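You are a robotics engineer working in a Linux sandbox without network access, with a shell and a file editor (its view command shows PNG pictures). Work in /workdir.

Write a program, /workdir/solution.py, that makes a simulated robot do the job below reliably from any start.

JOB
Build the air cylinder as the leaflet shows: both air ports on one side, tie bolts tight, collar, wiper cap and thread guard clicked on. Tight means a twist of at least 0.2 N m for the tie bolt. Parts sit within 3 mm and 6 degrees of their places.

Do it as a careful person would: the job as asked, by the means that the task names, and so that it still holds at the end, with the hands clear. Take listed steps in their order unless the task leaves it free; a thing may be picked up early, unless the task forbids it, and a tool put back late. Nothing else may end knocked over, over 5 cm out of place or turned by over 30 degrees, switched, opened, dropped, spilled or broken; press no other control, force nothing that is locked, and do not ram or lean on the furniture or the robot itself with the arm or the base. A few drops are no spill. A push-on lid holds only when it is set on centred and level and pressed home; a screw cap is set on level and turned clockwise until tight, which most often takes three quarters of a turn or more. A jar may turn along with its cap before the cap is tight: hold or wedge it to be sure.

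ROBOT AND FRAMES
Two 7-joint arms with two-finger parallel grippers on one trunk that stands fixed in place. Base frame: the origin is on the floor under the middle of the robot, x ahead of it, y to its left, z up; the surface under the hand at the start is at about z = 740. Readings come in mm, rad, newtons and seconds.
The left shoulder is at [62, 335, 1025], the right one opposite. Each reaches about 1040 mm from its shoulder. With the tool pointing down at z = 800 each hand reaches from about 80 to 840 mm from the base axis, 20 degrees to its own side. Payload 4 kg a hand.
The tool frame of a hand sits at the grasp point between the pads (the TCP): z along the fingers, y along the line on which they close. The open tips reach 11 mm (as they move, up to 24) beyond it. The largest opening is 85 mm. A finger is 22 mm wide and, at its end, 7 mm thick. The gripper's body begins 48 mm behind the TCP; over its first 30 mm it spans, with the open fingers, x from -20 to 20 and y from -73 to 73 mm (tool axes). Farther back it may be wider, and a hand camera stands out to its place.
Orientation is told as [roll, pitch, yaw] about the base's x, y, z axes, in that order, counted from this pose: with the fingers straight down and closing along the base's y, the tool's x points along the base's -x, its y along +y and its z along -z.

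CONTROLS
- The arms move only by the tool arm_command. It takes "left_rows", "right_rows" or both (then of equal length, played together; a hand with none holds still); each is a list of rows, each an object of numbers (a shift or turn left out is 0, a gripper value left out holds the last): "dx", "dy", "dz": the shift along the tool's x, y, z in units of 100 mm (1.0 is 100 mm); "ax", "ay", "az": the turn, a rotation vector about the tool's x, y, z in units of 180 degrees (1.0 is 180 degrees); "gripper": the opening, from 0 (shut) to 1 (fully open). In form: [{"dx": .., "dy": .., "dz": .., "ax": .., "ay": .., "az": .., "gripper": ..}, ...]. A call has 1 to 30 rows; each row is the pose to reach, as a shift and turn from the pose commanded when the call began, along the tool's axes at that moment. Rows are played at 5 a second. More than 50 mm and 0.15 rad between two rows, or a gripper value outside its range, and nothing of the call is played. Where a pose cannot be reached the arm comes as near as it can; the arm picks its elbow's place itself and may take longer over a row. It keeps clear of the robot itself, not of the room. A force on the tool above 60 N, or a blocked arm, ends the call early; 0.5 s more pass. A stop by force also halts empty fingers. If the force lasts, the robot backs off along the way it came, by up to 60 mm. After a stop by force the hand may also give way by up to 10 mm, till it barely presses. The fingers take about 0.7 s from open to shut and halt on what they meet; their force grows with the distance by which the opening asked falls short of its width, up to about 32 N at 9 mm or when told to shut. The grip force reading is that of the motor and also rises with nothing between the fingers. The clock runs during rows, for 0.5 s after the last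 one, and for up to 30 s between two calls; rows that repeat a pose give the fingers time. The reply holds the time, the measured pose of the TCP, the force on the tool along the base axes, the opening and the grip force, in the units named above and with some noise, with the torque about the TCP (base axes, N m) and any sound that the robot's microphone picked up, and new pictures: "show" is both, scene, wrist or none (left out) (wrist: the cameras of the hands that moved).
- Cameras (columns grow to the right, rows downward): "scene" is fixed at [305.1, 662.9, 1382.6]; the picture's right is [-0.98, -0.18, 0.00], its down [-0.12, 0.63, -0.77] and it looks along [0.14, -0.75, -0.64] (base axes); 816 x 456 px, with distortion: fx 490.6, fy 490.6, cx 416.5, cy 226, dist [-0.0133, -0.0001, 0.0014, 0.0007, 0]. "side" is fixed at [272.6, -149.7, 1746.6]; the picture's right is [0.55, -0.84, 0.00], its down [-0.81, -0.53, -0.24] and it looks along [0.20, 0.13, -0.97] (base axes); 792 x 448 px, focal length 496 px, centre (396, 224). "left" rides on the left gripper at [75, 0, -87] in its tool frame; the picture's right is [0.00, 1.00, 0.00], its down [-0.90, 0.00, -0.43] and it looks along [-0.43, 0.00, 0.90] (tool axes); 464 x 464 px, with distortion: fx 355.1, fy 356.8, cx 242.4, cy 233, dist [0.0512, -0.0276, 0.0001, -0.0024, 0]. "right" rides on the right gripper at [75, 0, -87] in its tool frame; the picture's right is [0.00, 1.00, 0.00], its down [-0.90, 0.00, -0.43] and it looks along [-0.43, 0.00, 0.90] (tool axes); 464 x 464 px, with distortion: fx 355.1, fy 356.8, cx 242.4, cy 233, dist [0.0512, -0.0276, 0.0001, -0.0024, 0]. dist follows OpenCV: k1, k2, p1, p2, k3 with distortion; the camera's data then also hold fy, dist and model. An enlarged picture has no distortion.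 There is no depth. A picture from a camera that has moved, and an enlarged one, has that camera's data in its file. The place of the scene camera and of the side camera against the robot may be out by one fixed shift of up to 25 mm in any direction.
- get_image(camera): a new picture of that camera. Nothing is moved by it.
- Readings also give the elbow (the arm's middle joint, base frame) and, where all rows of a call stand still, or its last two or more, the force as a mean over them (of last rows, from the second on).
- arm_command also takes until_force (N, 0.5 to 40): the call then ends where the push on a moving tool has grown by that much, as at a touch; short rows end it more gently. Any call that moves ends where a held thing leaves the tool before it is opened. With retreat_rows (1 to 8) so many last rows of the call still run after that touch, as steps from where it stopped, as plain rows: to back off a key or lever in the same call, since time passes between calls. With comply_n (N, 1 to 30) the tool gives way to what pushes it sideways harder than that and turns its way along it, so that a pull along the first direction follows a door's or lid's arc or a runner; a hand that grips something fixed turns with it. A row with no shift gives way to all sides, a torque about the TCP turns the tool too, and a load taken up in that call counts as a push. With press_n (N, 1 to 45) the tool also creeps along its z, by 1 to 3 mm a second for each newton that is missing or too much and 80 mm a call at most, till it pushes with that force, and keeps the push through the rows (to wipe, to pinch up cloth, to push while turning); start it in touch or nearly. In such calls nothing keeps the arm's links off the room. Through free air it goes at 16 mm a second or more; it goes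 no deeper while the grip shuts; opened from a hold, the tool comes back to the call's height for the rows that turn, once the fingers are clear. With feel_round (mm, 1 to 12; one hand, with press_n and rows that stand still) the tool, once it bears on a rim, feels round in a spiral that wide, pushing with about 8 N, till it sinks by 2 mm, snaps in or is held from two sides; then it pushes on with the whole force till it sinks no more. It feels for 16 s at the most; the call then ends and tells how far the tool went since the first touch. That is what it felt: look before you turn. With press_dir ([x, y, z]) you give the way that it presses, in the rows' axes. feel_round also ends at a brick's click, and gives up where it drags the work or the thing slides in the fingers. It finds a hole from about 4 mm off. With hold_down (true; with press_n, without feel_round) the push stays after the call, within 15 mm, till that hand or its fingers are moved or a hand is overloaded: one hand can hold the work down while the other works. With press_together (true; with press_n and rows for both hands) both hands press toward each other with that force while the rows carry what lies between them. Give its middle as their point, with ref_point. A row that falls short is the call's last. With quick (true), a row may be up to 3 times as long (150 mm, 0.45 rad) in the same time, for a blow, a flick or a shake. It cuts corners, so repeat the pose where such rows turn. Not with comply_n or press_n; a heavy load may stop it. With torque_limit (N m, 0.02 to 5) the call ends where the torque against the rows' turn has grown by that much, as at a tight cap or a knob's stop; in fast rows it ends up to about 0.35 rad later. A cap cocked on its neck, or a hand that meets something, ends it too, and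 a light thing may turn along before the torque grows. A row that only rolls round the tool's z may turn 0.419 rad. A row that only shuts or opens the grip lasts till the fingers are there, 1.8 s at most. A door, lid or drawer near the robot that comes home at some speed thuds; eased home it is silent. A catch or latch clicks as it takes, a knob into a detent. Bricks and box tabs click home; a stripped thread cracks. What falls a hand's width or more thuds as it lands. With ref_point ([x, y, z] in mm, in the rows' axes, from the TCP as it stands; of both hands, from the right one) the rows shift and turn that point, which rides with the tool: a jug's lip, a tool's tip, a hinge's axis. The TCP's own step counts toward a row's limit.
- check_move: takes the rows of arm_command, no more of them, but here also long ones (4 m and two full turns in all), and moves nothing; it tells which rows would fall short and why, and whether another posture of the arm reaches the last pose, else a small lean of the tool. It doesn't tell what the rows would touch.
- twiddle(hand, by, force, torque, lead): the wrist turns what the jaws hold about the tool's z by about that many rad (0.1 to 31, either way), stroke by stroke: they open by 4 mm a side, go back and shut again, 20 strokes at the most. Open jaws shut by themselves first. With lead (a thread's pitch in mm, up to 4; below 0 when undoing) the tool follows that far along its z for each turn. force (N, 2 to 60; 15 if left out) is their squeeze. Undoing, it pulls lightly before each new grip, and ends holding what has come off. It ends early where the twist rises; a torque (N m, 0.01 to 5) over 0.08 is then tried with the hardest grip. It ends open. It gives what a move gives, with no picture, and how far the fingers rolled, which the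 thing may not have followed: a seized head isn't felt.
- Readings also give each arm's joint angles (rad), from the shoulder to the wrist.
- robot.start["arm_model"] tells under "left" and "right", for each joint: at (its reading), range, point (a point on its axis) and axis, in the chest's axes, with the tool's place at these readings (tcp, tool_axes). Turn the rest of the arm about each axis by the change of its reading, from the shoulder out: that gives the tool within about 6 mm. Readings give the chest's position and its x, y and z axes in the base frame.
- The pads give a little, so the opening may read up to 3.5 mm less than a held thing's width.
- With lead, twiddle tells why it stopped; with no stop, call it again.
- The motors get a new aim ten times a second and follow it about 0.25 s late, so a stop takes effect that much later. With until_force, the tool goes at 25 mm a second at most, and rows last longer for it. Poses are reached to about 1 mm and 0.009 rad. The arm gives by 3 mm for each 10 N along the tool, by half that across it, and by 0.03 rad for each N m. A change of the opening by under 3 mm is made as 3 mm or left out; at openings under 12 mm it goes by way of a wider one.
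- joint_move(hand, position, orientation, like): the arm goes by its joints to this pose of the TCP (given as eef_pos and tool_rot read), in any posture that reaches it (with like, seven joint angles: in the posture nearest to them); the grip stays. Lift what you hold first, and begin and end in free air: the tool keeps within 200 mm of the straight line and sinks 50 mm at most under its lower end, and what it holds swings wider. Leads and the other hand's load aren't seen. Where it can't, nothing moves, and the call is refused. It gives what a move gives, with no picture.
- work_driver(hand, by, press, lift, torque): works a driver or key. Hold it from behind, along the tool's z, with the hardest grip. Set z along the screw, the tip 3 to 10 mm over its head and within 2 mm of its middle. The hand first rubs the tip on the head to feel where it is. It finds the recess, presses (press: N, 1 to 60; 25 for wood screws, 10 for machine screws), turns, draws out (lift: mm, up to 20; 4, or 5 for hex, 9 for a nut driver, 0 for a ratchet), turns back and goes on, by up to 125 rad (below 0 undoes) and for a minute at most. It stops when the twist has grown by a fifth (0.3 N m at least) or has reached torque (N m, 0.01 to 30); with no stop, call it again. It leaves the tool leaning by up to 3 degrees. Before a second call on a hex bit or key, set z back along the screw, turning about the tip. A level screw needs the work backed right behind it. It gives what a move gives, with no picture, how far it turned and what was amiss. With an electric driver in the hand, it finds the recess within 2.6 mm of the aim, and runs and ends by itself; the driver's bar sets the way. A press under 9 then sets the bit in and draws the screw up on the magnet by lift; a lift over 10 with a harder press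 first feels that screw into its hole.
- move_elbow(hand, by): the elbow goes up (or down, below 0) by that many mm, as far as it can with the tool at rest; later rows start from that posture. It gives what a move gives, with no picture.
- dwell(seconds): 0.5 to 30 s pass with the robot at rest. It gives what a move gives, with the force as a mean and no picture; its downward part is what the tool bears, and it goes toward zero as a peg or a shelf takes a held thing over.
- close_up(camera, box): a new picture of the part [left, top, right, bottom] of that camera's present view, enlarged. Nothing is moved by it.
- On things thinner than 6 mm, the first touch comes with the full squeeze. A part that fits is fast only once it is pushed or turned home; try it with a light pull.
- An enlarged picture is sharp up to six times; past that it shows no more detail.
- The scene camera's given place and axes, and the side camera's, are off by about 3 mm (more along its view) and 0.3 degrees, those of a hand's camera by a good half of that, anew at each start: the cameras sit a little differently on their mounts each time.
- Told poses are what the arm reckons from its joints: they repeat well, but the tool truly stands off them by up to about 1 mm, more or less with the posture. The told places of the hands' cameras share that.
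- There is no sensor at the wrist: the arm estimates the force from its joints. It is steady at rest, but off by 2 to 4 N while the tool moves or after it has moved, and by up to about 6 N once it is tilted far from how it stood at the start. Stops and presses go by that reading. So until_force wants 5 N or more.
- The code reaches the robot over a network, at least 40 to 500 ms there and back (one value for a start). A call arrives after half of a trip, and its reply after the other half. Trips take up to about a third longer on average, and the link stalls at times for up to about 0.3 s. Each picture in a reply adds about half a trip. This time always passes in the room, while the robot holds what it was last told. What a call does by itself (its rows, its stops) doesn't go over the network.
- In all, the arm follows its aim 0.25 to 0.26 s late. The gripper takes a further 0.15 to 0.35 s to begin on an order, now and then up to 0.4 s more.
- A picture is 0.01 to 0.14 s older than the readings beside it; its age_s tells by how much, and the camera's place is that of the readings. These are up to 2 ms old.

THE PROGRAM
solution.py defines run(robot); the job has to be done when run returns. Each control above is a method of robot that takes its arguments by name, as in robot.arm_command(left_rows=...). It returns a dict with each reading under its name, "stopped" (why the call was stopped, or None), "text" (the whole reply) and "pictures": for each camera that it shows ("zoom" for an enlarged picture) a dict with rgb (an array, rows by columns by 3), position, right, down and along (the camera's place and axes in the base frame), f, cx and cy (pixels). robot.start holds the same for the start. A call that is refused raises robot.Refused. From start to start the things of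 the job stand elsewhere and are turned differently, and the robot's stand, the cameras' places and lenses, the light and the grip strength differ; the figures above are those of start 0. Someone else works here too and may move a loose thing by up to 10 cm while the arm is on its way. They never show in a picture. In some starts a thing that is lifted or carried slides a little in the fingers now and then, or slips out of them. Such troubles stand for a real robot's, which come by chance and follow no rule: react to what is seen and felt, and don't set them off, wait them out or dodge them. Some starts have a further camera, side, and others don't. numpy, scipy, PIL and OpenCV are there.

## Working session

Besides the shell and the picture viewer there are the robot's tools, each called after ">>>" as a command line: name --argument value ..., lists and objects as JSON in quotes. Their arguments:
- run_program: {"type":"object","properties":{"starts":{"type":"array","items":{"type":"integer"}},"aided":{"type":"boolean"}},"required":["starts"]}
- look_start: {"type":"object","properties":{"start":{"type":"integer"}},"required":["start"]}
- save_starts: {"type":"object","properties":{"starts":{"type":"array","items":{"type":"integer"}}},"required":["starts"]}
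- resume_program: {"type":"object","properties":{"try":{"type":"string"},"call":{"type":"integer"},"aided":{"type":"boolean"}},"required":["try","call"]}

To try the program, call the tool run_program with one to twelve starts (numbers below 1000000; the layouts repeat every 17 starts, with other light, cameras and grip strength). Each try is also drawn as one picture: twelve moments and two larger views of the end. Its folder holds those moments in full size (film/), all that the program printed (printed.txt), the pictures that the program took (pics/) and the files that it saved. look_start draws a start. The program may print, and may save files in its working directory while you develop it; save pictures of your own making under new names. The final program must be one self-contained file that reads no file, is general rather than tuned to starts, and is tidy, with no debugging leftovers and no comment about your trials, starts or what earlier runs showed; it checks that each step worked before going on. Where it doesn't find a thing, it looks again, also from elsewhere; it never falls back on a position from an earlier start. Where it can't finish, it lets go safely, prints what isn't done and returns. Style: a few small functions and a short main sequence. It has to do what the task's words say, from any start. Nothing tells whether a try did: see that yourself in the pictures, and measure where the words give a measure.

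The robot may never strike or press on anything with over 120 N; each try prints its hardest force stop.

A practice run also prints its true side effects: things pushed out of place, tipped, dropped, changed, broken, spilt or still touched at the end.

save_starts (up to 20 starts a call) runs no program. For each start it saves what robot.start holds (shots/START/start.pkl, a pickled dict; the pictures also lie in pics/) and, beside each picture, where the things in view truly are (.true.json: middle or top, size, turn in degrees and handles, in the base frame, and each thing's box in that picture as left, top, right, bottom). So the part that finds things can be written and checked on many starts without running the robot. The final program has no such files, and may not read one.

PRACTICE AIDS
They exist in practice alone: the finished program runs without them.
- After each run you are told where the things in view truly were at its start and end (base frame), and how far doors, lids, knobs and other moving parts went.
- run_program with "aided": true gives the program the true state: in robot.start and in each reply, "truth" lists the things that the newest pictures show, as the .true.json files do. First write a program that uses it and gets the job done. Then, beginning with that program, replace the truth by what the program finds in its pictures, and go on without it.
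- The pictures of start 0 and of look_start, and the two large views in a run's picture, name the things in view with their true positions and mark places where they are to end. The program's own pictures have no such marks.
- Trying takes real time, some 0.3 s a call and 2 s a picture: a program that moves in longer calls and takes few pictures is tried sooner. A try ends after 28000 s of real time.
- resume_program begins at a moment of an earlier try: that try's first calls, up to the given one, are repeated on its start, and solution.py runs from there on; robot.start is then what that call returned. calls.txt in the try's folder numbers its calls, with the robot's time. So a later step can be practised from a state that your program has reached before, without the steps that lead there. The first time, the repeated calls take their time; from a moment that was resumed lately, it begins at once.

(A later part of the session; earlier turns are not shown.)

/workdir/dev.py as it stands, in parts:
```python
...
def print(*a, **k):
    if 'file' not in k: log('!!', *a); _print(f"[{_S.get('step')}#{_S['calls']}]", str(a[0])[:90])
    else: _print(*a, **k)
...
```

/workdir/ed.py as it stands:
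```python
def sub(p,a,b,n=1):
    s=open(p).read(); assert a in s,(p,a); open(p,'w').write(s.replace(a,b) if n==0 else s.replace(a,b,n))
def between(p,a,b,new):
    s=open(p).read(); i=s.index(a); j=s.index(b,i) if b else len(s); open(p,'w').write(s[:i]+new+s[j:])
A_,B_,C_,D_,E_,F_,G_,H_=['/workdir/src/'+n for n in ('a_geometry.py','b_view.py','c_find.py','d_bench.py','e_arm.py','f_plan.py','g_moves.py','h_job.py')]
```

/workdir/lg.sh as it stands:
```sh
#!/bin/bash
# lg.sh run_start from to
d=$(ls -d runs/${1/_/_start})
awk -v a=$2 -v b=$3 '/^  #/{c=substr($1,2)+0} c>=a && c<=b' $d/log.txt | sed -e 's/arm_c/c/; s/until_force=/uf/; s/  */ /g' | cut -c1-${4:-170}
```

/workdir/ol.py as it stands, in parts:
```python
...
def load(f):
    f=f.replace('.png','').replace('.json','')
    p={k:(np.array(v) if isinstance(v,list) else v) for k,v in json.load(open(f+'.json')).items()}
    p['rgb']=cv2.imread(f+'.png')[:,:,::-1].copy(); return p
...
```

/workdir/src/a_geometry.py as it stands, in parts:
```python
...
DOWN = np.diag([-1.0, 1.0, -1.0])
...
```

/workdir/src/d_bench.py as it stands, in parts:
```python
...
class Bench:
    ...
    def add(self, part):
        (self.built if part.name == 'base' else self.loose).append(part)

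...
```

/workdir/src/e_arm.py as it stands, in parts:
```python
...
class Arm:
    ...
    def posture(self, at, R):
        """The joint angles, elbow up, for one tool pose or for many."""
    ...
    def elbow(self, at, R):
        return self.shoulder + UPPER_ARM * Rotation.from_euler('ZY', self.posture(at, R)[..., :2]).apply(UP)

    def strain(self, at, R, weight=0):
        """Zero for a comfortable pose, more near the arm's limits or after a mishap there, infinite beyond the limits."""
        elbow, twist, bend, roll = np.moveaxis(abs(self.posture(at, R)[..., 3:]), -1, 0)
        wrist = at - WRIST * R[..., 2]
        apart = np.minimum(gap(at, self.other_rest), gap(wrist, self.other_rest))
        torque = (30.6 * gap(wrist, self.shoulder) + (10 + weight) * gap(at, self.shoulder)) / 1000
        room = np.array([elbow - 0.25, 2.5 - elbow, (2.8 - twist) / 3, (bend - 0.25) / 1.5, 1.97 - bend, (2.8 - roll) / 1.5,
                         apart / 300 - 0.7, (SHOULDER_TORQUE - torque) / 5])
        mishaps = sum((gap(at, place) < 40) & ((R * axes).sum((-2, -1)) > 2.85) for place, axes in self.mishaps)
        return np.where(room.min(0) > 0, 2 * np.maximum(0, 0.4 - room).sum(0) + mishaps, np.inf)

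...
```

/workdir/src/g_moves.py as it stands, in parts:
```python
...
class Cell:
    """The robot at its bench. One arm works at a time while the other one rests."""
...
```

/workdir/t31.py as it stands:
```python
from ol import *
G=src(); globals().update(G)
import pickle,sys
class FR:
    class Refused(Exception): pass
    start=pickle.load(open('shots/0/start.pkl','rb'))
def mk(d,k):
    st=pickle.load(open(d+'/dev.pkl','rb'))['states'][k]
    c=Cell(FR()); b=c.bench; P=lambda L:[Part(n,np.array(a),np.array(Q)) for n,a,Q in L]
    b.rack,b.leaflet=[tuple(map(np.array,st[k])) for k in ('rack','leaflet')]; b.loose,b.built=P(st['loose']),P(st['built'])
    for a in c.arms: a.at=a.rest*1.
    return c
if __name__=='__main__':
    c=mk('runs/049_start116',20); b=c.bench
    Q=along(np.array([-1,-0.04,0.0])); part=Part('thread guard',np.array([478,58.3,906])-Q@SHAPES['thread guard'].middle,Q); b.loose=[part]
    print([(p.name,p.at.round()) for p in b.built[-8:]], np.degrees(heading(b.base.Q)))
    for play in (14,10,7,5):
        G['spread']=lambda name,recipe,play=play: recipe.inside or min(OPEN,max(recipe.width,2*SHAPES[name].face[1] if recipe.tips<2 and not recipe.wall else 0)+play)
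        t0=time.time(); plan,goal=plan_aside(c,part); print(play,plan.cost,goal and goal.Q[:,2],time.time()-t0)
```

```bash
cd /workdir && ./lg.sh 057_208 59 215 150 | grep -v survey | grep -E '^(<<|>>|!!)|grip|press' | head -60; ls runs/057_start208 runs/057_start208/pics | head -30; cat dev.py
```

```text
<< cal [ 0.83 -0.5 -0.65 -0.05 -0.1 -0. ]
<< best_plan cost 0.4 0s
>> pick barrel seal [565.31 -39.74 753.7 ] left cost 0.4 lean 0.0 rise 0
>> put goal [518.98 95.22 774. ] entry 785
!! DROP barrel seal k 1.00 [519.18 95.91 960.21]
>> measure_load 
<< load [-5.48 0.58 33.72] world tilt [ 0.4 2.6 48.3]
>> inspect 
<< inspect (array([ 3.17, -4.28, 7.2 ]), array([ 7.4, 0.3, -4.9]))
>> press_home 
 #100 c l t292.6 n9 press_n=25 p[519.2, 92.5, 794.8] F[-5.8, 1.0, 25.3] w58.0
>> inspect 
<< inspect (array([ 1.16, -4.8 , 3.88]), array([ 7.8, 0.1, 89.5]))
!! Trouble: the barrel seal is not home
>> inspect 
<< inspect (array([ 0.35, -5.42, 4.36]), array([ 7.6, 0.3, 86.6]))
>> press_home 
 #154 c l t429.5 n9 press_n=30 p[520.2, 92.1, 794.5] F[-6.3, 3.4, 30.0] w59.2
>> inspect 
<< inspect (array([ 1.19, -9.5 , 1.32]), array([ 2.5, 1.9, -99. ]))
!! Trouble: the barrel seal is not home
>> inspect 
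<< inspect (array([ 3.88, -3.54, 9.59]), array([ 4.9, -1.4, -6.2]))
<< identify barrel seal near [523. 92. 786.] views 3 score 0.45 (array([519.45, 85.75, 778.78]), array([-0.04, -0.09, 1. ])) 3s
<< best_plan cost 0.2 0s
>> pick barrel seal [519.53 85.93 776.79] left cost 0.2 lean 0.1 rise 0
runs/057_start208:
calls.txt
dev.pkl
film
film.png
log.txt
pics
printed.txt
solution.py

runs/057_start208/pics:
000_left.json
000_left.png
000_right.json
000_right.png
000_scene.json
000_scene.png
000_side.json
000_side.png
012_left.json
012_left.png
015_left.json
015_left.png
019_left.json
019_left.png
026_right.json
026_right.png
029_right.json
029_right.png
033_right.json


# ================= development only
import time as _time, pickle as _pickle, base64 as _b64, traceback as _tb, os as _os
np.set_printoptions(precision=2, suppress=True, linewidth=250)
_LOG = open('log.txt', 'w'); _S = dict(calls=0, t=0, depth=0)
def log(*a): print(*a, file=_LOG, flush=True)
def _deg(Q): return np.degrees([-Q[1, 2], Q[0, 2], heading(Q)]).round(1)
class _Robot:
    def __init__(s, r): s.r = r; s.start = r.start; s.Refused = r.Refused
    def __getattr__(s, name):
        def call(**kw):
            _S['calls'] += 1
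            try: r = getattr(s.r, name)(**kw)
            except s.r.Refused as e:
                log(f"  #{_S['calls']} {name} REFUSED {e}"); raise
            _S.setdefault('replies', {})[_S['calls']] = (name, {k: ({c: {x: y for x, y in p.items() if x != 'rgb'} for c, p in v.items()} if k == 'pictures' else v) for k, v in r.items()})
            _S['t'] = r.get('t', _S['t']); h = kw.get('hand') or kw.get('camera') or ('left' if 'left_rows' in kw else 'right')
            if name in ('close_up', 'get_image'): log(f"  #{_S['calls']} {name} {h}")
            else:
                extra = ' '.join(f'{k}={kw[k]}' for k in ('until_force', 'press_n', 'by') if k in kw)
                log(f"  #{_S['calls']} {name[:5]} {h[0]} t{r['t']} n{len(kw.get(h + '_rows', []))} {extra} p{r[h + '_eef_pos']} F{r[h + '_force']} w{r[h + '_width']}",
                    *([f"rolled {r['fingers rolled']}"] if 'fingers rolled' in r else []), *(['STOP ' + r['stopped'][:70]] if r['stopped'] else []), *([f"HEARD {r['heard']}"] if r.get('heard') else []))
            return r
        return call
_read = Arm.read
def _read2(self, reply, aim=None):
    old = getattr(self, 'aim', None)
    try: return _read(self, reply, aim)
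    finally:
        if aim and old and not reply['stopped']: _S.setdefault('errs', []).append((np.linalg.norm(aim[0] - old[0]), *(self.at - aim[0]), *Rotation.from_matrix(self.R @ aim[1].T).as_rotvec()))
        if 'short' in reply['text'] or 'not reach' in reply['text']: log('   TEXT', [l for l in reply['text'].split('\n') if 'short' in l])
Arm.read = _read2
_fit = View.fit
def _fit2(self, shape, at, Q, *a, **k):
    r = _fit(self, shape, at, Q, *a, **k); name = ([n for n in SHAPES if SHAPES[n] is shape] + ['tie bolt'])[0]; p = Part(name, r[0], r[1])
    try: extra = f'col {colour_match(self, p):.2f} vis {self.in_sight(p):.2f}'
    except Exception: extra = ''
    log(f"    fit {name} {r[0]} moved {r[0] - at} rot {_deg(r[1])} score {r[2]:.2f} {extra}")
    _S.setdefault('fits', []).append((_S['calls'], name, at, Q, r[0], r[1], r[2], self.eye, self.axes, self.grey, np.packbits(self.hidden)))
    return r
View.fit = _fit2
_search = View.search
def _search2(self, shape, at, Q, reach, pivot=np.inf):
    r = _search(self, shape, at, Q, reach, pivot)
    if pivot < 1000:
        log(f'    tip search {reach} moved {r[0] - at} score {r[1]:.2f}')
        if reach < 10: _S.setdefault('fits', []).append((_S['calls'], 'tip', at, Q, r[0], Q, r[1], self.eye, self.axes, self.grey, np.packbits(self.hidden)))
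    return r
View.search = _search2
def _wrap(name, show):
    f = globals()[name]
    def g(*a, **k):
        log(f'>> {name}', show(*a, **k)); r = f(*a, **k)
        if name in ('inspect',): log(f'<< {name}', r and (r.at - a[1]().at, _deg(r.Q @ a[1]().Q.T)))
        if name in ('survey',):
            log('<< survey missing', a[0].bench.missing(), 'rack', a[0].bench.rack[0], '; '.join(f'{p.name} {p.at.round()} {tilt(p.Q):.2f}' for p in a[0].bench.built + a[0].bench.loose))
        if name == 'calibrate': log('<< cal', a[1].correction)
        if name == 'measure_load': log('<< load', a[0].load.at, 'world tilt', _deg(a[0].held().Q))
        if name == 'measure_tip': log('<< tip', a[0].held().at, _S.get('last_search'))
        if name == 'screw': log('<< screw', r)
        return r
    globals()[name] = g
def _lean(plan, part): return round(float(np.arccos(-tool_pose(plan.grasp, part)[1][2, 2])), 2)
_wrap('pick', lambda c, part, plan: f'{part.name} {part.at} {plan.arm.hand} cost {plan.cost:.1f} lean {_lean(plan, part)} rise {plan.rise:.0f}')
_wrap('put', lambda c, plan, goal, entry: f'goal {goal().at} entry {entry:.0f}')
for _n in ('inspect', 'survey', 'calibrate', 'measure_load', 'measure_tip', 'screw', 'press_home', 'set_aside'): _wrap(_n, lambda *a, **k: '')
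_persist = persist
def _dump(cell):
    b = cell.bench; P = lambda L: [(p.name, p.at.tolist(), p.Q.tolist()) for p in L]
    return dict(rack=[x.tolist() for x in b.rack], leaflet=[x.tolist() for x in b.leaflet], loose=P(b.loose), built=P(b.built),
                arms=[(a.correction.tolist(), a.grey.tolist(), a.mount.tolist(), {k: a.lens[k] for k in ('f', 'cx', 'cy')}) for a in cell.arms])
def persist(cell, task, *args):
    _S['step'] = _S.get('step', -1) + 1
    if RESUME and _S['step'] < RESUME['step']: return
    if RESUME and _S['step'] == RESUME['step']:
        b = cell.bench; P = lambda L: [Part(n, np.array(a), np.array(Q)) for n, a, Q in L]
        b.rack, b.leaflet = [tuple(map(np.array, RESUME[k])) for k in ('rack', 'leaflet')]; b.loose, b.built = P(RESUME['loose']), P(RESUME['built'])
        for a, (c, g, m, l) in zip(cell.arms, RESUME['arms']): a.correction, a.grey, a.mount = np.array(c), np.array(g), np.array(m)
    log(f"==== step {_S['step']} {task.__name__} {args} call {_S['calls']} t {_S['t']} real {_time.time() - _S['t0']:.0f}")
    if cell.bench.rack: _S.setdefault('states', {})[_S['step']] = dict(_dump(cell), step=_S['step'], call=_S['calls'])
    if _S['step'] > LAST: raise Trouble('stop')
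    if task is tighten and SKIP: return
    return _persist(cell, task, *args)
_print = print
def print(*a, **k):
    if 'file' not in k: log('!!', *a); _print(f"[{_S.get('step')}#{_S['calls']}]", str(a[0])[:90])
    else: _print(*a, **k)
_run = run
_judge = judge
def judge(view, part, reach):
    r = _judge(view, part, reach)
    if reach in (0.7, 2.5) and _S.get('judged') is not None: _S['judged'].append((r[0], r[1], view))
    return r
_inspect = inspect
def inspect(cell, goal):
    _S['judged'] = []; r = _inspect(cell, goal)
    judged, _S['judged'] = _S['judged'], None
    if judged:
        s, p, v = max(judged, key=lambda t: t[0]); log(f'   judged {s:.2f} dz {p.at[2] - goal().at[2]:.1f} col {colour_match(v, p):.2f} vis {v.in_sight(p):.2f}')
        if r is None: _S.setdefault('fits', []).append((_S['calls'], p.name, goal().at, p.Q, p.at, p.Q, s, v.eye, v.axes, v.grey, np.packbits(v.hidden)))
    return r
def run(robot):
    _S['t0'] = _time.time()
    if RESUME:
        _S['calls'] = RESUME['call']
        robot.start['pictures'] = {h: dict(RESUME['arms'][i][3], rgb=np.zeros((464, 464, 3))) for i, h in enumerate(('left', 'right'))}
    try: _run(_Robot(robot))
    except Exception:
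        log(_tb.format_exc()); _print(_tb.format_exc()[-500:])
    _pickle.dump({k: _S.get(k) for k in ('fits', 'states', 'errs', 'replies', 'exams')}, open('dev.pkl', 'wb'))
    import resource; _print('MB', resource.getrusage(resource.RUSAGE_SELF).ru_maxrss // 1024, 't', _S['t'], 'real', round(_time.time() - _S['t0']), 'calls', _S['calls'])
_identify = Bench.identify
def _identify2(self, views, name, near):
    t0 = _time.time(); r = _identify(self, views, name, near)
    log(f'<< identify {name} near {np.round(near)} views {len(views)} score {r[0]:.2f}', r[1] and (r[1].middle, r[1].Q[:, 2]), f'{_time.time() - t0:.0f}s')
    P = lambda L: [(p.name, p.at, p.Q) for p in L]
    _S.setdefault('exams', []).append(dict(call=_S['calls'], name=name, near=near, score=r[0], part=r[1] and (r[1].at, r[1].Q), bench=(self.rack, self.leaflet, P(self.loose), P(self.built)),
        views=[(v.told, v.eye, v.axes, v.grey, np.packbits(v.hand)) for v in views]))
    return r
Bench.identify = _identify2
_plan_aside = plan_aside
def plan_aside(cell, part):
    t0 = _time.time(); r = _plan_aside(cell, part)
    log(f'<< plan_aside {part.name} cost {r[0].cost:.1f}', r[1] and (r[1].at, r[1].Q[:, 2], r[0].recipe.width), f'{_time.time() - t0:.0f}s'); return r
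_best_plan = best_plan
def best_plan(*a):
    t0 = _time.time(); r = _best_plan(*a); log(f'<< best_plan cost {r[0].cost:.1f} {_time.time() - t0:.0f}s'); return r
```

```bash
cd /workdir && cat > t32.py <<'E'
import pickle,sys,glob,numpy as np
np.set_printoptions(precision=2,suppress=True,linewidth=200)
for d,a,b in (('runs/057_start213',972,992),):
    D=pickle.load(open(d+'/dev.pkl','rb')); R=D['replies']
    print(D['states'][max(D['states'])]['rack'][0])
    for k in range(a,b):
        if k in R and 'right_elbow' in R[k][1]:
            n,r=R[k]; print(k,n,np.array(r['right_eef_pos']),np.array(r['right_tool_rot']),np.array(r['right_elbow']),np.array(r['right_joint angles']),(r['stopped'] or '')[:60])
E
python3 t32.py; grep -c "upper arm\|blocked" runs/0{47,49,51,52,57}_*/log.txt | grep -v ':0'; grep -h "STOP" runs/0{47,49,52,57}_*/log.txt | sed 's/.*STOP//' | cut -c1-50 | sed 's/[0-9.]\+/N/g' | sort | uniq -c | sort -rn | head
```

```text
[569.0, -45.0, 740.0]
972 arm_command [ 462.4 -130.6  972.1] [ 0.   -0.1   1.57] [ 203.  -274.  1416.9] [ 0.41  0.37  0.02  1.65 -0.11  1.09 -1.91] 
973 joint_move [513.1  -6.9 971.6] [ 0.   -0.1  -2.36] [ 289.9 -172.1 1340.1] [ 0.62  0.72 -0.01  1.04  0.03  1.48  0.14] 
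974 arm_command [513.5  -6.7 924.4] [ 0.   -0.1  -2.36] [ 298.  -166.9 1330.9] [ 0.62  0.76 -0.02  1.13  0.03  1.35  0.14] 
976 arm_command [513.3  -6.8 971.9] [ 0.   -0.1  -2.36] [ 289.9 -173.  1340.2] [ 0.62  0.72 -0.02  1.04  0.03  1.48  0.14] 
977 joint_move [360.4 -30.9 973.8] [ 0.   -0.3  -0.26] [ 128.1 -236.9 1428.9] [0.99 0.28 0.01 1.83 0.34 0.97 1.71] 
978 arm_command [360.2 -30.9 906.5] [ 0.   -0.3  -0.26] [ 148.9 -201.8 1416. ] [1.   0.38 0.02 1.94 0.4  0.77 1.61] 
980 arm_command [360.  -30.3 973.9] [ 0.   -0.3  -0.26] [ 130.1 -238.  1429. ] [ 0.97  0.28 -0.02  1.83  0.35  0.97  1.7 ] 
981 joint_move [ 410.1 -121.3  983.4] [ 0.2  -0.45  0.77] [ 112.1 -322.1 1442. ] [ 0.26  0.13  0.02  2.08 -0.61  0.74 -2.15] 
982 arm_command [ 410.4 -121.6  841.3] [ 0.2  -0.45  0.76] [ 256.3 -351.1 1397. ] [-0.08  0.49 -0.41  2.28 -1.13  0.23 -1.51] 
984 arm_command [ 409.4 -121.7  831.5] [ 0.2  -0.45  0.76] [ 270.  -363.  1387.8] [-0.13  0.54 -0.48  2.29 -1.19  0.17 -1.43] 
985 arm_command [ 411.8 -117.8  798.7] [ 0.17 -0.46  0.79] [ 332.  -427.9 1331.2] [-0.32  0.77 -0.82  2.31 -1.09 -0.17 -1.44] stopped in row 12 (right hand): the arm was blocked (upper a
986 arm_command [ 411.5 -118.7  981.9] [ 0.17 -0.46  0.79] [ 112.1 -327.  1441.9] [ 0.17  0.13 -0.09  2.09 -0.59  0.7  -2.16] 
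987 joint_move [ 240.  -329.5 1120. ] [-0.    0.    3.14] [ -73.9 -337.9 1423.1] [ 0.02 -0.33  0.01  1.88  0.    1.59 -0.01] 
988 arm_command [ 240.  -329.9 1119.8] [-0.    0.   -3.14] [ -74.  -337.9 1424.1] [ 0.02 -0.33  0.02  1.88  0.    1.59  0.  ] 
989 joint_move [ 240.  -329.9 1119.8] [-0.    0.   -3.14] [ -74.  -337.9 1424.1] [ 0.02 -0.33  0.02  1.88  0.    1.59  0.  ] 
990 arm_command [ 240.  -329.9 1119.8] [-0.    0.   -3.14] [ -74.  -337.9 1424.1] [ 0.02 -0.33  0.02  1.88  0.    1.59  0.  ] 
runs/051_start113/log.txt:2
runs/057_start213/log.txt:2
    178  stopped in row N (right hand): the force on the 
    122  the twist at the wrist rose to the torque asked f
     84  stopped in row N (left hand): the force on the t
     77  stopped in row N (right hand): the force on the t
     33  stopped in row N (left hand): the force on the to
     21  stopped in row N (left hand): the held thing left
     20  stopped in row N (right hand): it sank and bears 
     17  stopped in row N (right hand): the held thing lef
      6  stopped in row N (left hand): it sank and bears a
      6  stopped (right hand): the held thing left the too
```

```bash
cd /workdir && cat > t33.py <<'E'
from t31 import *
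import glob
np.set_printoptions(precision=2,suppress=True,linewidth=200)
c=Cell(FR()); rows=[]
for d in sorted(glob.glob('runs/04[79]_*')+glob.glob('runs/05[127]_*')):
    try: D=pickle.load(open(d+'/dev.pkl','rb'))
    except Exception: continue
    if not D['states']: continue
    wall=D['states'][max(D['states'])]['rack'][0][1]-457
    for k,(n,r) in D['replies'].items():
        if n!='arm_command': continue
        for a in c.arms:
            at=np.array(r[a.hand+'_eef_pos']); 
            if at[2]>900: continue
            R=Rotation.from_euler('xyz',r[a.hand+'_tool_rot']).as_matrix()@DOWN
            j=np.array(r[a.hand+'_joint angles'])*a.signs
            if abs(j[2])>0.25:
                a.shoulder=np.array(r['chest position'])+[60,330*(1 if a.hand=='left' else -1),0]
                p=a.posture(at,R); e=np.array(r[a.hand+'_elbow'])
                rows.append((abs(j[2]),d[5:],k,a.hand,at,j[2:],p[3:],e[1]-wall,a.elbow(at,R)[1]-wall))
rows.sort(key=lambda t:-t[0]); seen=set()
print(len(rows))
for t in rows:
    key=(t[1],t[2]//15)
    if key in seen: continue
    seen.add(key); print(t[1],t[2],t[3][0],t[4].round(),'real',t[5],'plan',t[6],f'wall {t[7]:.0f} planned {t[8]:.0f}')
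    if len(seen)>40: break
E
python3 t33.py
```

```text
38
057_start213 1246 r [445. -87. 770.] real [-0.87  2.33 -0.78 -0.45 -1.46] plan [ 2.31 -2.44  0.42  0.06] wall 487 planned 355
057_start213 902 r [ 410. -119.  774.] real [ 0.87  2.33  0.93 -0.33  1.58] plan [2.35 2.09 0.39 0.53] wall 63 planned 245
057_start213 985 r [ 412. -118.  799.] real [ 0.82  2.31  1.09 -0.17  1.44] plan [2.33 1.77 0.39 0.85] wall 74 planned 231
057_start213 1033 r [ 409. -118.  768.] real [ 0.81  2.37  0.79 -0.41  1.76] plan [2.39 2.39 0.39 0.26] wall 93 planned 260
057_start213 1035 r [ 410. -119.  788.] real [ 0.79  2.36  0.84 -0.33  1.73] plan [2.38 2.24 0.34 0.42] wall 100 planned 251
057_start213 1243 r [445. -88. 839.] real [-0.75  2.29 -0.99 -0.14 -1.38] plan [ 2.28 -1.87  0.28 -0.54] wall 391 planned 304
052_start202 616 r [ 487. -161.  768.] real [ 0.63  2.19  0.86 -0.17  1.53] plan [2.21 1.95 0.32 0.56] wall 129 planned 264
057_start213 899 r [ 409. -121.  842.] real [0.49 2.3  1.07 0.13 1.57] plan [2.31 1.4  0.35 1.27] wall 146 planned 220
052_start202 614 r [ 488. -161.  828.] real [0.37 2.17 0.91 0.12 1.59] plan [2.18 1.35 0.3  1.2 ] wall 189 planned 255
057_start214 73 l [626.  14. 772.] real [ 0.36  1.67  0.69  0.17 -1.39] plan [ 1.66  1.31  0.37 -1.87] wall 617 planned 669
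049_start112 74 l [626.  12. 770.] real [ 0.35  1.66  0.68  0.18 -1.38] plan [ 1.65  1.29  0.37 -1.85] wall 621 planned 671
057_start214 75 l [626.  15. 795.] real [ 0.32  1.67  0.68  0.22 -1.35] plan [ 1.66  1.19  0.39 -1.75] wall 632 planned 677
049_start112 75 l [626.  12. 796.] real [ 0.3   1.66  0.68  0.24 -1.34] plan [ 1.65  1.17  0.39 -1.72] wall 638 planned 680
052_start201 757 r [316. -79. 772.] real [-0.3   2.31 -1.19  0.3  -0.84] plan [ 2.3  -1.34  0.48 -0.69] wall 428 planned 408
```

```bash
cd /workdir && python3 t4.py > /tmp/t4_before.txt 2>&1; python3 - <<'E'
from ed import *
sub(E_,"(bend - 0.25) / 1.5, 1.97 - bend","(bend - 0.45) / 0.8, 1.97 - bend")
E
python3 t4.py > /tmp/t4_after.txt 2>&1; diff <(sed 's/ t[0-9]*$//' /tmp/t4_before.txt) <(sed 's/ t[0-9]*$//' /tmp/t4_after.txt); cat /tmp/t4_after.txt | cut -c1-330
```

```text
1,14c1,14
< L0 base [447. 127.] rem 0 sea:l1.3 rin:l1.4/0.15 rod:r1.8/0.15 sea:r3.8/0.75 rin:r4.4/0.75 rin:l3.0/0.75 sea:r3.9/0.75 dis:l1.9/0.07 col:l1.2 bar:l0.8 sea:l4.6 hea:r2.5/0.07 bol:l1.3/0.07 bol:l2.0/0.15 bol:r2.2/0.45 bol:l3.3/0.52 bus:r3.2 cap:r7.6/0.15 gua:r2.9/0.15
< L1 base [450.  60.] rem 0 sea:r0.8 rin:l1.2/0.15 rod:r1.3/0.07 sea:r3.4/0.75 rin:r4.0/0.75 rin:l3.0/0.75 sea:r3.0/0.75 dis:l1.8 col:r2.3/0.30 bar:l0.8 sea:l4.6 hea:r1.5/0.07 bol:r0.8/0.07 bol:r1.4/0.15 bol:r1.6 bol:l1.6/0.07 bus:r3.1 cap:l3.8/0.15 gua:r2.0/0.07
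< L2 base [539.  83.] rem 13 sea:r1.2 rin:r1.2 rod:r2.5/0.52 sea:l3.1/0.75 rin:r3.0/0.75 rin:l3.9/0.75 sea:r3.4/0.75 dis:l1.2 col:r1.6/0.07 bar:l0.7 sea:l5.3 hea:r1.1/0.07 bol:r1.6/0.15 bol:l2.6/0.45 bol:r2.2/0.45 bol:r3.2/0.30 bus:r3.9 cap:r2.6 gua:r1.7
< L3 base [517.  12.] rem 0 sea:r1.3 rin:l0.6 rod:r0.7 sea:r3.0/0.75 rin:r3.0/0.75 rin:r3.9/0.75 sea:r3.0/0.75 dis:r1.6/0.15 col:r2.0/0.30 bar:l0.9 sea:l4.5 hea:r2.0/0.30 bol:r1.4/0.07 bol:r2.0/0.15 bol:r2.3/0.45 bol:r1.9/0.15 bus:r2.5 cap:r2.9 gua:r1.9/0.07
< L4 base [520.  95.] rem 7 sea:r0.8 rin:l1.1/0.15 rod:r1.1/0.15 sea:r3.4/0.75 rin:r3.1/0.75 rin:l3.0/0.75 sea:r3.4/0.75 dis:r1.7 col:r1.8/0.15 bar:l0.7 sea:l5.1 hea:r1.8/0.30 bol:r1.0/0.15 bol:l1.6/0.07 bol:l1.8/0.15 bol:l3.2/0.52 bus:r3.5 cap:r2.8 gua:r1.8
< L5 base [604.  71.] rem 56 sea:r2.0 rin:l1.2 rod:r1.3/0.07 sea:r3.3/0.75 rin:l5.7/0.60 rin:l3.0/0.75 sea:r3.3/0.75 dis:r1.5/0.15 col:r1.8/0.15 bar:l1.9/0.30 sea:l4.6 hea:r2.6/0.45 bol:r2.5/0.45 bol:r3.2/0.52 bol:r3.8/0.60 bol:r2.7/0.45 bus:l3.0 cap:r4.1/0.07 gua:r2.0/0.15
< L6 base [ 622. -230.] rem 174 MOVE [532.  86.] 2.5 sea:r2.3 rin:l1.1/0.07 rod:r2.9/0.43 sea:r3.0/0.75 rin:r5.9/0.75 rin:l3.4/0.75 sea:l3.1/0.75 dis:l1.7/0.15 col:r1.1 bar:l1.3 sea:r4.7 hea:l0.8 bol:r1.7/0.15 bol:r2.8/0.45 bol:r3.4/0.30 bol:r2.4/0.15 bus:l3.1/0.07 cap:l2.9 gua:r2.7/0.15
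< L7 base [623. -31.] rem 131 MOVE [542. -62.] 2.0 sea:r1.2 rin:l1.0 rod:r0.8/0.07 sea:l3.4/0.75 rin:r3.4/0.75 rin:l3.2/0.75 sea:l5.9/0.60 dis:r1.0 col:r1.5/0.07 bar:l1.5/0.15 sea:l4.5 hea:r0.8 bol:r1.7 bol:r1.8 bol:r1.6/0.07 bol:r1.8/0.15 bus:r2.5 cap:l3.8/0.15 gua:r1.8/0.15
< L8 base [411. -32.] rem 0 sea:r1.7 rin:r1.6/0.30 rod:r0.5 sea:l3.8/0.75 rin:r5.2/0.75 rin:l3.1/0.75 sea:r5.1/0.60 dis:r2.9/0.07 col:r2.2/0.30 bar:r0.7 sea:l5.4 hea:r1.6/0.15 bol:r0.6 bol:r0.7/0.07 bol:r1.1 bol:r1.0 bus:r2.6 cap:r3.5/0.07 gua:r1.8/0.15
< L10 base [710.  31.] rem 439 MOVE [638.  15.] 6.0 sea:r1.9 rin:r0.8/0.07 rod:r1.3/0.07 sea:r3.0/0.75 rin:r3.0/0.75 rin:l3.4/0.75 sea:l3.0/0.75 dis:r1.6/0.07 col:l1.3/0.07 bar:l1.2/0.15 sea:l3.1 hea:r5.4/0.45 bol:l4.5/0.60 bol:r2.4/0.30 bol:r3.0/0.45 bol:r3.9/0.60 bus:l5.7/0.30 cap:NONE[563. -16.][aside 2.6/0.30 [494.   3.] then 2.8] gua:r2.0/0.15
< L12 base [ 499. -123.] rem 10 sea:r1.7 rin:r1.1/0.07 rod:r2.4/0.45 sea:r3.0/0.75 rin:r3.3/0.60 rin:l3.0/0.75 sea:r3.4/0.75 dis:r10.6/0.07 col:r1.1 bar:l1.5/0.15 sea:l4.5 hea:r0.8 bol:r1.3 bol:r1.3 bol:r1.6/0.07 bol:r1.6/0.07 bus:r3.1/0.15 cap:l2.5 gua:r1.8/0.07
< L13 base [536.  19.] rem 0 sea:r1.2 rin:r0.6 rod:r2.0/0.30 sea:l3.0/0.75 rin:r3.0/0.75 rin:l3.5/0.75 sea:l3.5/0.75 dis:r2.2 col:l1.5 bar:l0.9 sea:l4.5 hea:r0.9 bol:r1.5/0.15 bol:r2.5/0.15 bol:r2.3/0.30 bol:r1.7/0.15 bus:l2.5 cap:l3.7/0.07 gua:r1.7
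< L15 base [558.  30.] rem 0 sea:r1.5 rin:r0.9/0.07 rod:r1.0/0.15 sea:r3.6/0.75 rin:r3.9/0.75 rin:l3.4/0.75 sea:l7.9/0.75 dis:l1.7/0.15 col:l1.1 bar:l0.8 sea:l5.4 hea:r0.9 bol:r1.5/0.15 bol:l3.5/0.60 bol:r3.0/0.45 bol:r2.8/0.15 bus:l2.5 cap:NONE[ 934. -188.][aside 6.2/0.60 [ 496. -106.] then 2.5] gua:r1.1/0.07
< L16 base [554. -17.] rem 0 sea:r0.9 rin:l1.2/0.07 rod:NONE[ 724. -405.][aside 3.4/0.28 [489. 165.] then 3.0] sea:l3.1/0.75 rin:r3.5/0.60 rin:l3.0/0.75 sea:r3.1/0.60 dis:r1.8/0.30 col:r2.1/0.07 bar:l1.5/0.07 sea:l5.1 hea:r1.1 bol:r1.9/0.30 bol:r2.1/0.15 bol:r1.8/0.15 bol:r1.9/0.15 bus:l2.9 cap:r2.9/0.07 gua:r2.0/0.15
---
> L0 base [447. 127.] rem 0 sea:l1.3 rin:l1.4/0.15 rod:r1.7/0.15 sea:r3.8/0.75 rin:r4.4/0.75 rin:l3.0/0.75 sea:r3.9/0.75 dis:l1.8/0.07 col:l1.1 bar:l0.7 sea:l4.5 hea:r2.7/0.15 bol:l1.3/0.07 bol:l2.0/0.15 bol:r2.2/0.45 bol:l3.2/0.60 bus:r3.2 cap:NONE[ 295. -240.][aside 1.9/0.45 [452. -26.] then 2.5] gua:r2.9/0.15
> L1 base [450.  60.] rem 0 sea:r0.8 rin:l1.2/0.15 rod:r1.3/0.07 sea:r3.4/0.75 rin:r3.9/0.75 rin:l3.0/0.75 sea:r3.0/0.75 dis:r2.0 col:r2.3/0.30 bar:l0.8 sea:l4.5 hea:r1.4/0.07 bol:r0.8/0.07 bol:r1.4/0.15 bol:r1.6 bol:l1.6/0.07 bus:r3.0/0.07 cap:l3.8/0.15 gua:r2.1/0.15
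> L2 base [539.  83.] rem 13 sea:r1.2 rin:r1.1 rod:r2.4/0.52 sea:l3.0/0.75 rin:r3.0/0.75 rin:l3.9/0.75 sea:r3.4/0.75 dis:r1.2/0.07 col:r1.6/0.07 bar:l0.7 sea:l5.6 hea:r1.0/0.07 bol:r1.6/0.15 bol:l2.6/0.45 bol:r2.2/0.45 bol:r3.2/0.30 bus:r3.9 cap:r2.5 gua:r1.7
> L3 base [517.  12.] rem 0 sea:r1.3 rin:l0.5 rod:r0.7 sea:r3.0/0.75 rin:r3.0/0.75 rin:r3.9/0.75 sea:r3.0/0.75 dis:r1.6/0.15 col:r2.0/0.30 bar:l0.8 sea:l4.5 hea:r2.0/0.30 bol:r1.4/0.07 bol:r2.0/0.15 bol:r2.3/0.45 bol:r1.9/0.15 bus:r2.5 cap:r2.9 gua:r1.9/0.07
> L4 base [520.  95.] rem 7 sea:l0.8 rin:l1.0/0.15 rod:r1.1/0.15 sea:r3.3/0.75 rin:r3.1/0.75 rin:l3.0/0.75 sea:r3.4/0.75 dis:r1.7 col:r1.7/0.15 bar:l0.7 sea:l5.2 hea:r1.7/0.30 bol:r1.0/0.15 bol:l1.6/0.07 bol:l1.8/0.15 bol:l3.1/0.52 bus:l4.4 cap:r2.8 gua:r1.7/0.07
> L5 base [604.  71.] rem 56 sea:r2.0 rin:l1.2 rod:r1.3/0.07 sea:r3.3/0.75 rin:l5.8/0.60 rin:l3.0/0.75 sea:l3.3/0.75 dis:r1.5/0.15 col:r1.7/0.15 bar:l1.9/0.30 sea:l4.5 hea:r2.5/0.45 bol:r2.4/0.45 bol:r3.1/0.52 bol:r3.8/0.60 bol:r2.7/0.45 bus:l3.0 cap:r4.1/0.07 gua:r2.0/0.15
> L6 base [ 622. -230.] rem 174 MOVE [532.  86.] 2.3 sea:r2.3 rin:l1.0/0.15 rod:r2.9/0.43 sea:r3.0/0.75 rin:r5.9/0.75 rin:l3.3/0.75 sea:l3.0/0.75 dis:l1.7/0.15 col:r1.1 bar:l1.3 sea:r4.7 hea:l0.8 bol:r1.7/0.15 bol:r2.8/0.45 bol:r3.4/0.30 bol:r2.4/0.15 bus:l3.1/0.07 cap:l2.8 gua:r2.7/0.15
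> L7 base [623. -31.] rem 131 MOVE [542. -62.] 1.8 sea:r1.2 rin:r0.9/0.07 rod:r0.8/0.07 sea:l3.4/0.75 rin:r3.4/0.75 rin:l3.2/0.75 sea:l5.9/0.60 dis:r1.0 col:r1.4/0.07 bar:l1.5/0.15 sea:l4.5 hea:r0.8 bol:r1.7 bol:r1.8 bol:r1.6/0.07 bol:r1.8/0.15 bus:r2.5 cap:l3.8/0.15 gua:r1.7/0.07
> L8 base [411. -32.] rem 0 sea:r1.6 rin:r1.6/0.30 rod:r0.5 sea:l3.7/0.75 rin:r5.1/0.75 rin:l3.1/0.75 sea:r5.1/0.60 dis:r3.5/0.07 col:r2.1/0.30 bar:r0.7 sea:r5.8 hea:r1.5/0.15 bol:r0.6 bol:r0.7/0.07 bol:r1.1 bol:r1.0 bus:r2.6 cap:r3.9/0.07 gua:r1.8/0.15
> L10 base [710.  31.] rem 439 MOVE [638.  15.] 8.0 sea:r1.9 rin:l0.8/0.07 rod:r1.3/0.07 sea:r3.0/0.75 rin:r3.0/0.75 rin:l3.2/0.75 sea:l3.0/0.75 dis:r1.6/0.07 col:l1.3/0.07 bar:l1.2/0.15 sea:l3.1 hea:r5.4/0.45 bol:l4.5/0.60 bol:r2.4/0.30 bol:r3.0/0.45 bol:r3.9/0.60 bus:l5.7/0.30 cap:NONE[563. -16.][aside 2.5/0.30 [494.   3.] then 2.8] gua:r1.9/0.15
> L12 base [ 499. -123.] rem 10 sea:r1.5 rin:r1.0/0.07 rod:r2.4/0.52 sea:r3.0/0.75 rin:r3.3/0.60 rin:l3.0/0.75 sea:r3.4/0.75 dis:r10.6/0.07 col:r1.1 bar:l1.5/0.15 sea:l4.5 hea:r0.8 bol:r1.3 bol:r1.3 bol:r1.6/0.07 bol:r1.6/0.07 bus:r3.0/0.15 cap:l2.5 gua:r1.7/0.07
> L13 base [536.  19.] rem 0 sea:r1.2 rin:r0.5 rod:r2.0/0.30 sea:l3.0/0.75 rin:r3.0/0.75 rin:l3.4/0.75 sea:l3.4/0.75 dis:r2.2 col:l1.4 bar:l0.8 sea:l4.5 hea:r0.8 bol:r1.5/0.15 bol:r2.5/0.15 bol:r2.3/0.30 bol:r1.7/0.15 bus:l2.5 cap:l3.7/0.07 gua:r1.7
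> L15 base [558.  30.] rem 0 sea:r1.5 rin:r0.9/0.07 rod:r1.0/0.15 sea:r3.5/0.75 rin:r3.9/0.75 rin:l3.4/0.75 sea:l7.9/0.75 dis:l1.7/0.15 col:l1.1 bar:l0.8 sea:r6.1 hea:r0.8 bol:r1.5/0.15 bol:l3.5/0.60 bol:r3.0/0.45 bol:r2.8/0.15 bus:l2.5 cap:NONE[ 934. -188.][aside 6.1/0.60 [ 496. -106.] then 2.5] gua:r1.1/0.07
> L16 base [554. -17.] rem 0 sea:r0.9 rin:l1.2/0.07 rod:NONE[ 724. -405.][aside 3.4/0.28 [489. 165.] then 3.0] sea:r3.1/0.75 rin:r3.0/0.75 rin:l3.0/0.75 sea:l3.1/0.75 dis:r1.8/0.30 col:r2.1/0.07 bar:l1.5/0.07 sea:r5.1 hea:r1.0/0.07 bol:r1.9/0.30 bol:r2.1/0.15 bol:r1.8/0.15 bol:r1.9/0.15 bus:l2.8 cap:r2.9/0.07 gua:r2.0/0.15
L0 base [447. 127.] rem 0 sea:l1.3 rin:l1.4/0.15 rod:r1.7/0.15 sea:r3.8/0.75 rin:r4.4/0.75 rin:l3.0/0.75 sea:r3.9/0.75 dis:l1.8/0.07 col:l1.1 bar:l0.7 sea:l4.5 hea:r2.7/0.15 bol:l1.3/0.07 bol:l2.0/0.15 bol:r2.2/0.45 bol:l3.2/0.60 bus:r3.2 cap:NONE[ 295. -240.][aside 1.9/0.45 [452. -26.] then 2.5] gua:r2.9/0.15 t5
L1 base [450.  60.] rem 0 sea:r0.8 rin:l1.2/0.15 rod:r1.3/0.07 sea:r3.4/0.75 rin:r3.9/0.75 rin:l3.0/0.75 sea:r3.0/0.75 dis:r2.0 col:r2.3/0.30 bar:l0.8 sea:l4.5 hea:r1.4/0.07 bol:r0.8/0.07 bol:r1.4/0.15 bol:r1.6 bol:l1.6/0.07 bus:r3.0/0.07 cap:l3.8/0.15 gua:r2.1/0.15 t5
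L2 base [539.  83.] rem 13 sea:r1.2 rin:r1.1 rod:r2.4/0.52 sea:l3.0/0.75 rin:r3.0/0.75 rin:l3.9/0.75 sea:r3.4/0.75 dis:r1.2/0.07 col:r1.6/0.07 bar:l0.7 sea:l5.6 hea:r1.0/0.07 bol:r1.6/0.15 bol:l2.6/0.45 bol:r2.2/0.45 bol:r3.2/0.30 bus:r3.9 cap:r2.5 gua:r1.7 t6
L3 base [517.  12.] rem 0 sea:r1.3 rin:l0.5 rod:r0.7 sea:r3.0/0.75 rin:r3.0/0.75 rin:r3.9/0.75 sea:r3.0/0.75 dis:r1.6/0.15 col:r2.0/0.30 bar:l0.8 sea:l4.5 hea:r2.0/0.30 bol:r1.4/0.07 bol:r2.0/0.15 bol:r2.3/0.45 bol:r1.9/0.15 bus:r2.5 cap:r2.9 gua:r1.9/0.07 t6
L4 base [520.  95.] rem 7 sea:l0.8 rin:l1.0/0.15 rod:r1.1/0.15 sea:r3.3/0.75 rin:r3.1/0.75 rin:l3.0/0.75 sea:r3.4/0.75 dis:r1.7 col:r1.7/0.15 bar:l0.7 sea:l5.2 hea:r1.7/0.30 bol:r1.0/0.15 bol:l1.6/0.07 bol:l1.8/0.15 bol:l3.1/0.52 bus:l4.4 cap:r2.8 gua:r1.7/0.07 t5
L5 base [604.  71.] rem 56 sea:r2.0 rin:l1.2 rod:r1.3/0.07 sea:r3.3/0.75 rin:l5.8/0.60 rin:l3.0/0.75 sea:l3.3/0.75 dis:r1.5/0.15 col:r1.7/0.15 bar:l1.9/0.30 sea:l4.5 hea:r2.5/0.45 bol:r2.4/0.45 bol:r3.1/0.52 bol:r3.8/0.60 bol:r2.7/0.45 bus:l3.0 cap:r4.1/0.07 gua:r2.0/0.15 t5
L6 base [ 622. -230.] rem 174 MOVE [532.  86.] 2.3 sea:r2.3 rin:l1.0/0.15 rod:r2.9/0.43 sea:r3.0/0.75 rin:r5.9/0.75 rin:l3.3/0.75 sea:l3.0/0.75 dis:l1.7/0.15 col:r1.1 bar:l1.3 sea:r4.7 hea:l0.8 bol:r1.7/0.15 bol:r2.8/0.45 bol:r3.4/0.30 bol:r2.4/0.15 bus:l3.1/0.07 cap:l2.8 gua:r2.7/0.15 t5
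L7 base [623. -31.] rem 131 MOVE [542. -62.] 1.8 sea:r1.2 rin:r0.9/0.07 rod:r0.8/0.07 sea:l3.4/0.75 rin:r3.4/0.75 rin:l3.2/0.75 sea:l5.9/0.60 dis:r1.0 col:r1.4/0.07 bar:l1.5/0.15 sea:l4.5 hea:r0.8 bol:r1.7 bol:r1.8 bol:r1.6/0.07 bol:r1.8/0.15 bus:r2.5 cap:l3.8/0.15 gua:r1.7/0.07 t5
L8 base [411. -32.] rem 0 sea:r1.6 rin:r1.6/0.30 rod:r0.5 sea:l3.7/0.75 rin:r5.1/0.75 rin:l3.1/0.75 sea:r5.1/0.60 dis:r3.5/0.07 col:r2.1/0.30 bar:r0.7 sea:r5.8 hea:r1.5/0.15 bol:r0.6 bol:r0.7/0.07 bol:r1.1 bol:r1.0 bus:r2.6 cap:r3.9/0.07 gua:r1.8/0.15 t4
L10 base [710.  31.] rem 439 MOVE [638.  15.] 8.0 sea:r1.9 rin:l0.8/0.07 rod:r1.3/0.07 sea:r3.0/0.75 rin:r3.0/0.75 rin:l3.2/0.75 sea:l3.0/0.75 dis:r1.6/0.07 col:l1.3/0.07 bar:l1.2/0.15 sea:l3.1 hea:r5.4/0.45 bol:l4.5/0.60 bol:r2.4/0.30 bol:r3.0/0.45 bol:r3.9/0.60 bus:l5.7/0.30 cap:NONE[563. -16.][aside 2.5/0.30 [494.   3.] then 
L12 base [ 499. -123.] rem 10 sea:r1.5 rin:r1.0/0.07 rod:r2.4/0.52 sea:r3.0/0.75 rin:r3.3/0.60 rin:l3.0/0.75 sea:r3.4/0.75 dis:r10.6/0.07 col:r1.1 bar:l1.5/0.15 sea:l4.5 hea:r0.8 bol:r1.3 bol:r1.3 bol:r1.6/0.07 bol:r1.6/0.07 bus:r3.0/0.15 cap:l2.5 gua:r1.7/0.07 t5
L13 base [536.  19.] rem 0 sea:r1.2 rin:r0.5 rod:r2.0/0.30 sea:l3.0/0.75 rin:r3.0/0.75 rin:l3.4/0.75 sea:l3.4/0.75 dis:r2.2 col:l1.4 bar:l0.8 sea:l4.5 hea:r0.8 bol:r1.5/0.15 bol:r2.5/0.15 bol:r2.3/0.30 bol:r1.7/0.15 bus:l2.5 cap:l3.7/0.07 gua:r1.7 t5
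L15 base [558.  30.] rem 0 sea:r1.5 rin:r0.9/0.07 rod:r1.0/0.15 sea:r3.5/0.75 rin:r3.9/0.75 rin:l3.4/0.75 sea:l7.9/0.75 dis:l1.7/0.15 col:l1.1 bar:l0.8 sea:r6.1 hea:r0.8 bol:r1.5/0.15 bol:l3.5/0.60 bol:r3.0/0.45 bol:r2.8/0.15 bus:l2.5 cap:NONE[ 934. -188.][aside 6.1/0.60 [ 496. -106.] then 2.5] gua:r1.1/0.07 t5
L16 base [554. -17.] rem 0 sea:r0.9 rin:l1.2/0.07 rod:NONE[ 724. -405.][aside 3.4/0.28 [489. 165.] then 3.0] sea:r3.1/0.75 rin:r3.0/0.75 rin:l3.0/0.75 sea:l3.1/0.75 dis:r1.8/0.30 col:r2.1/0.07 bar:l1.5/0.07 sea:r5.1 hea:r1.0/0.07 bol:r1.9/0.30 bol:r2.1/0.15 bol:r1.8/0.15 bol:r1.9/0.15 bus:l2.8 cap:r2.9/0.07 gua:r2.0/0.15 t7
```

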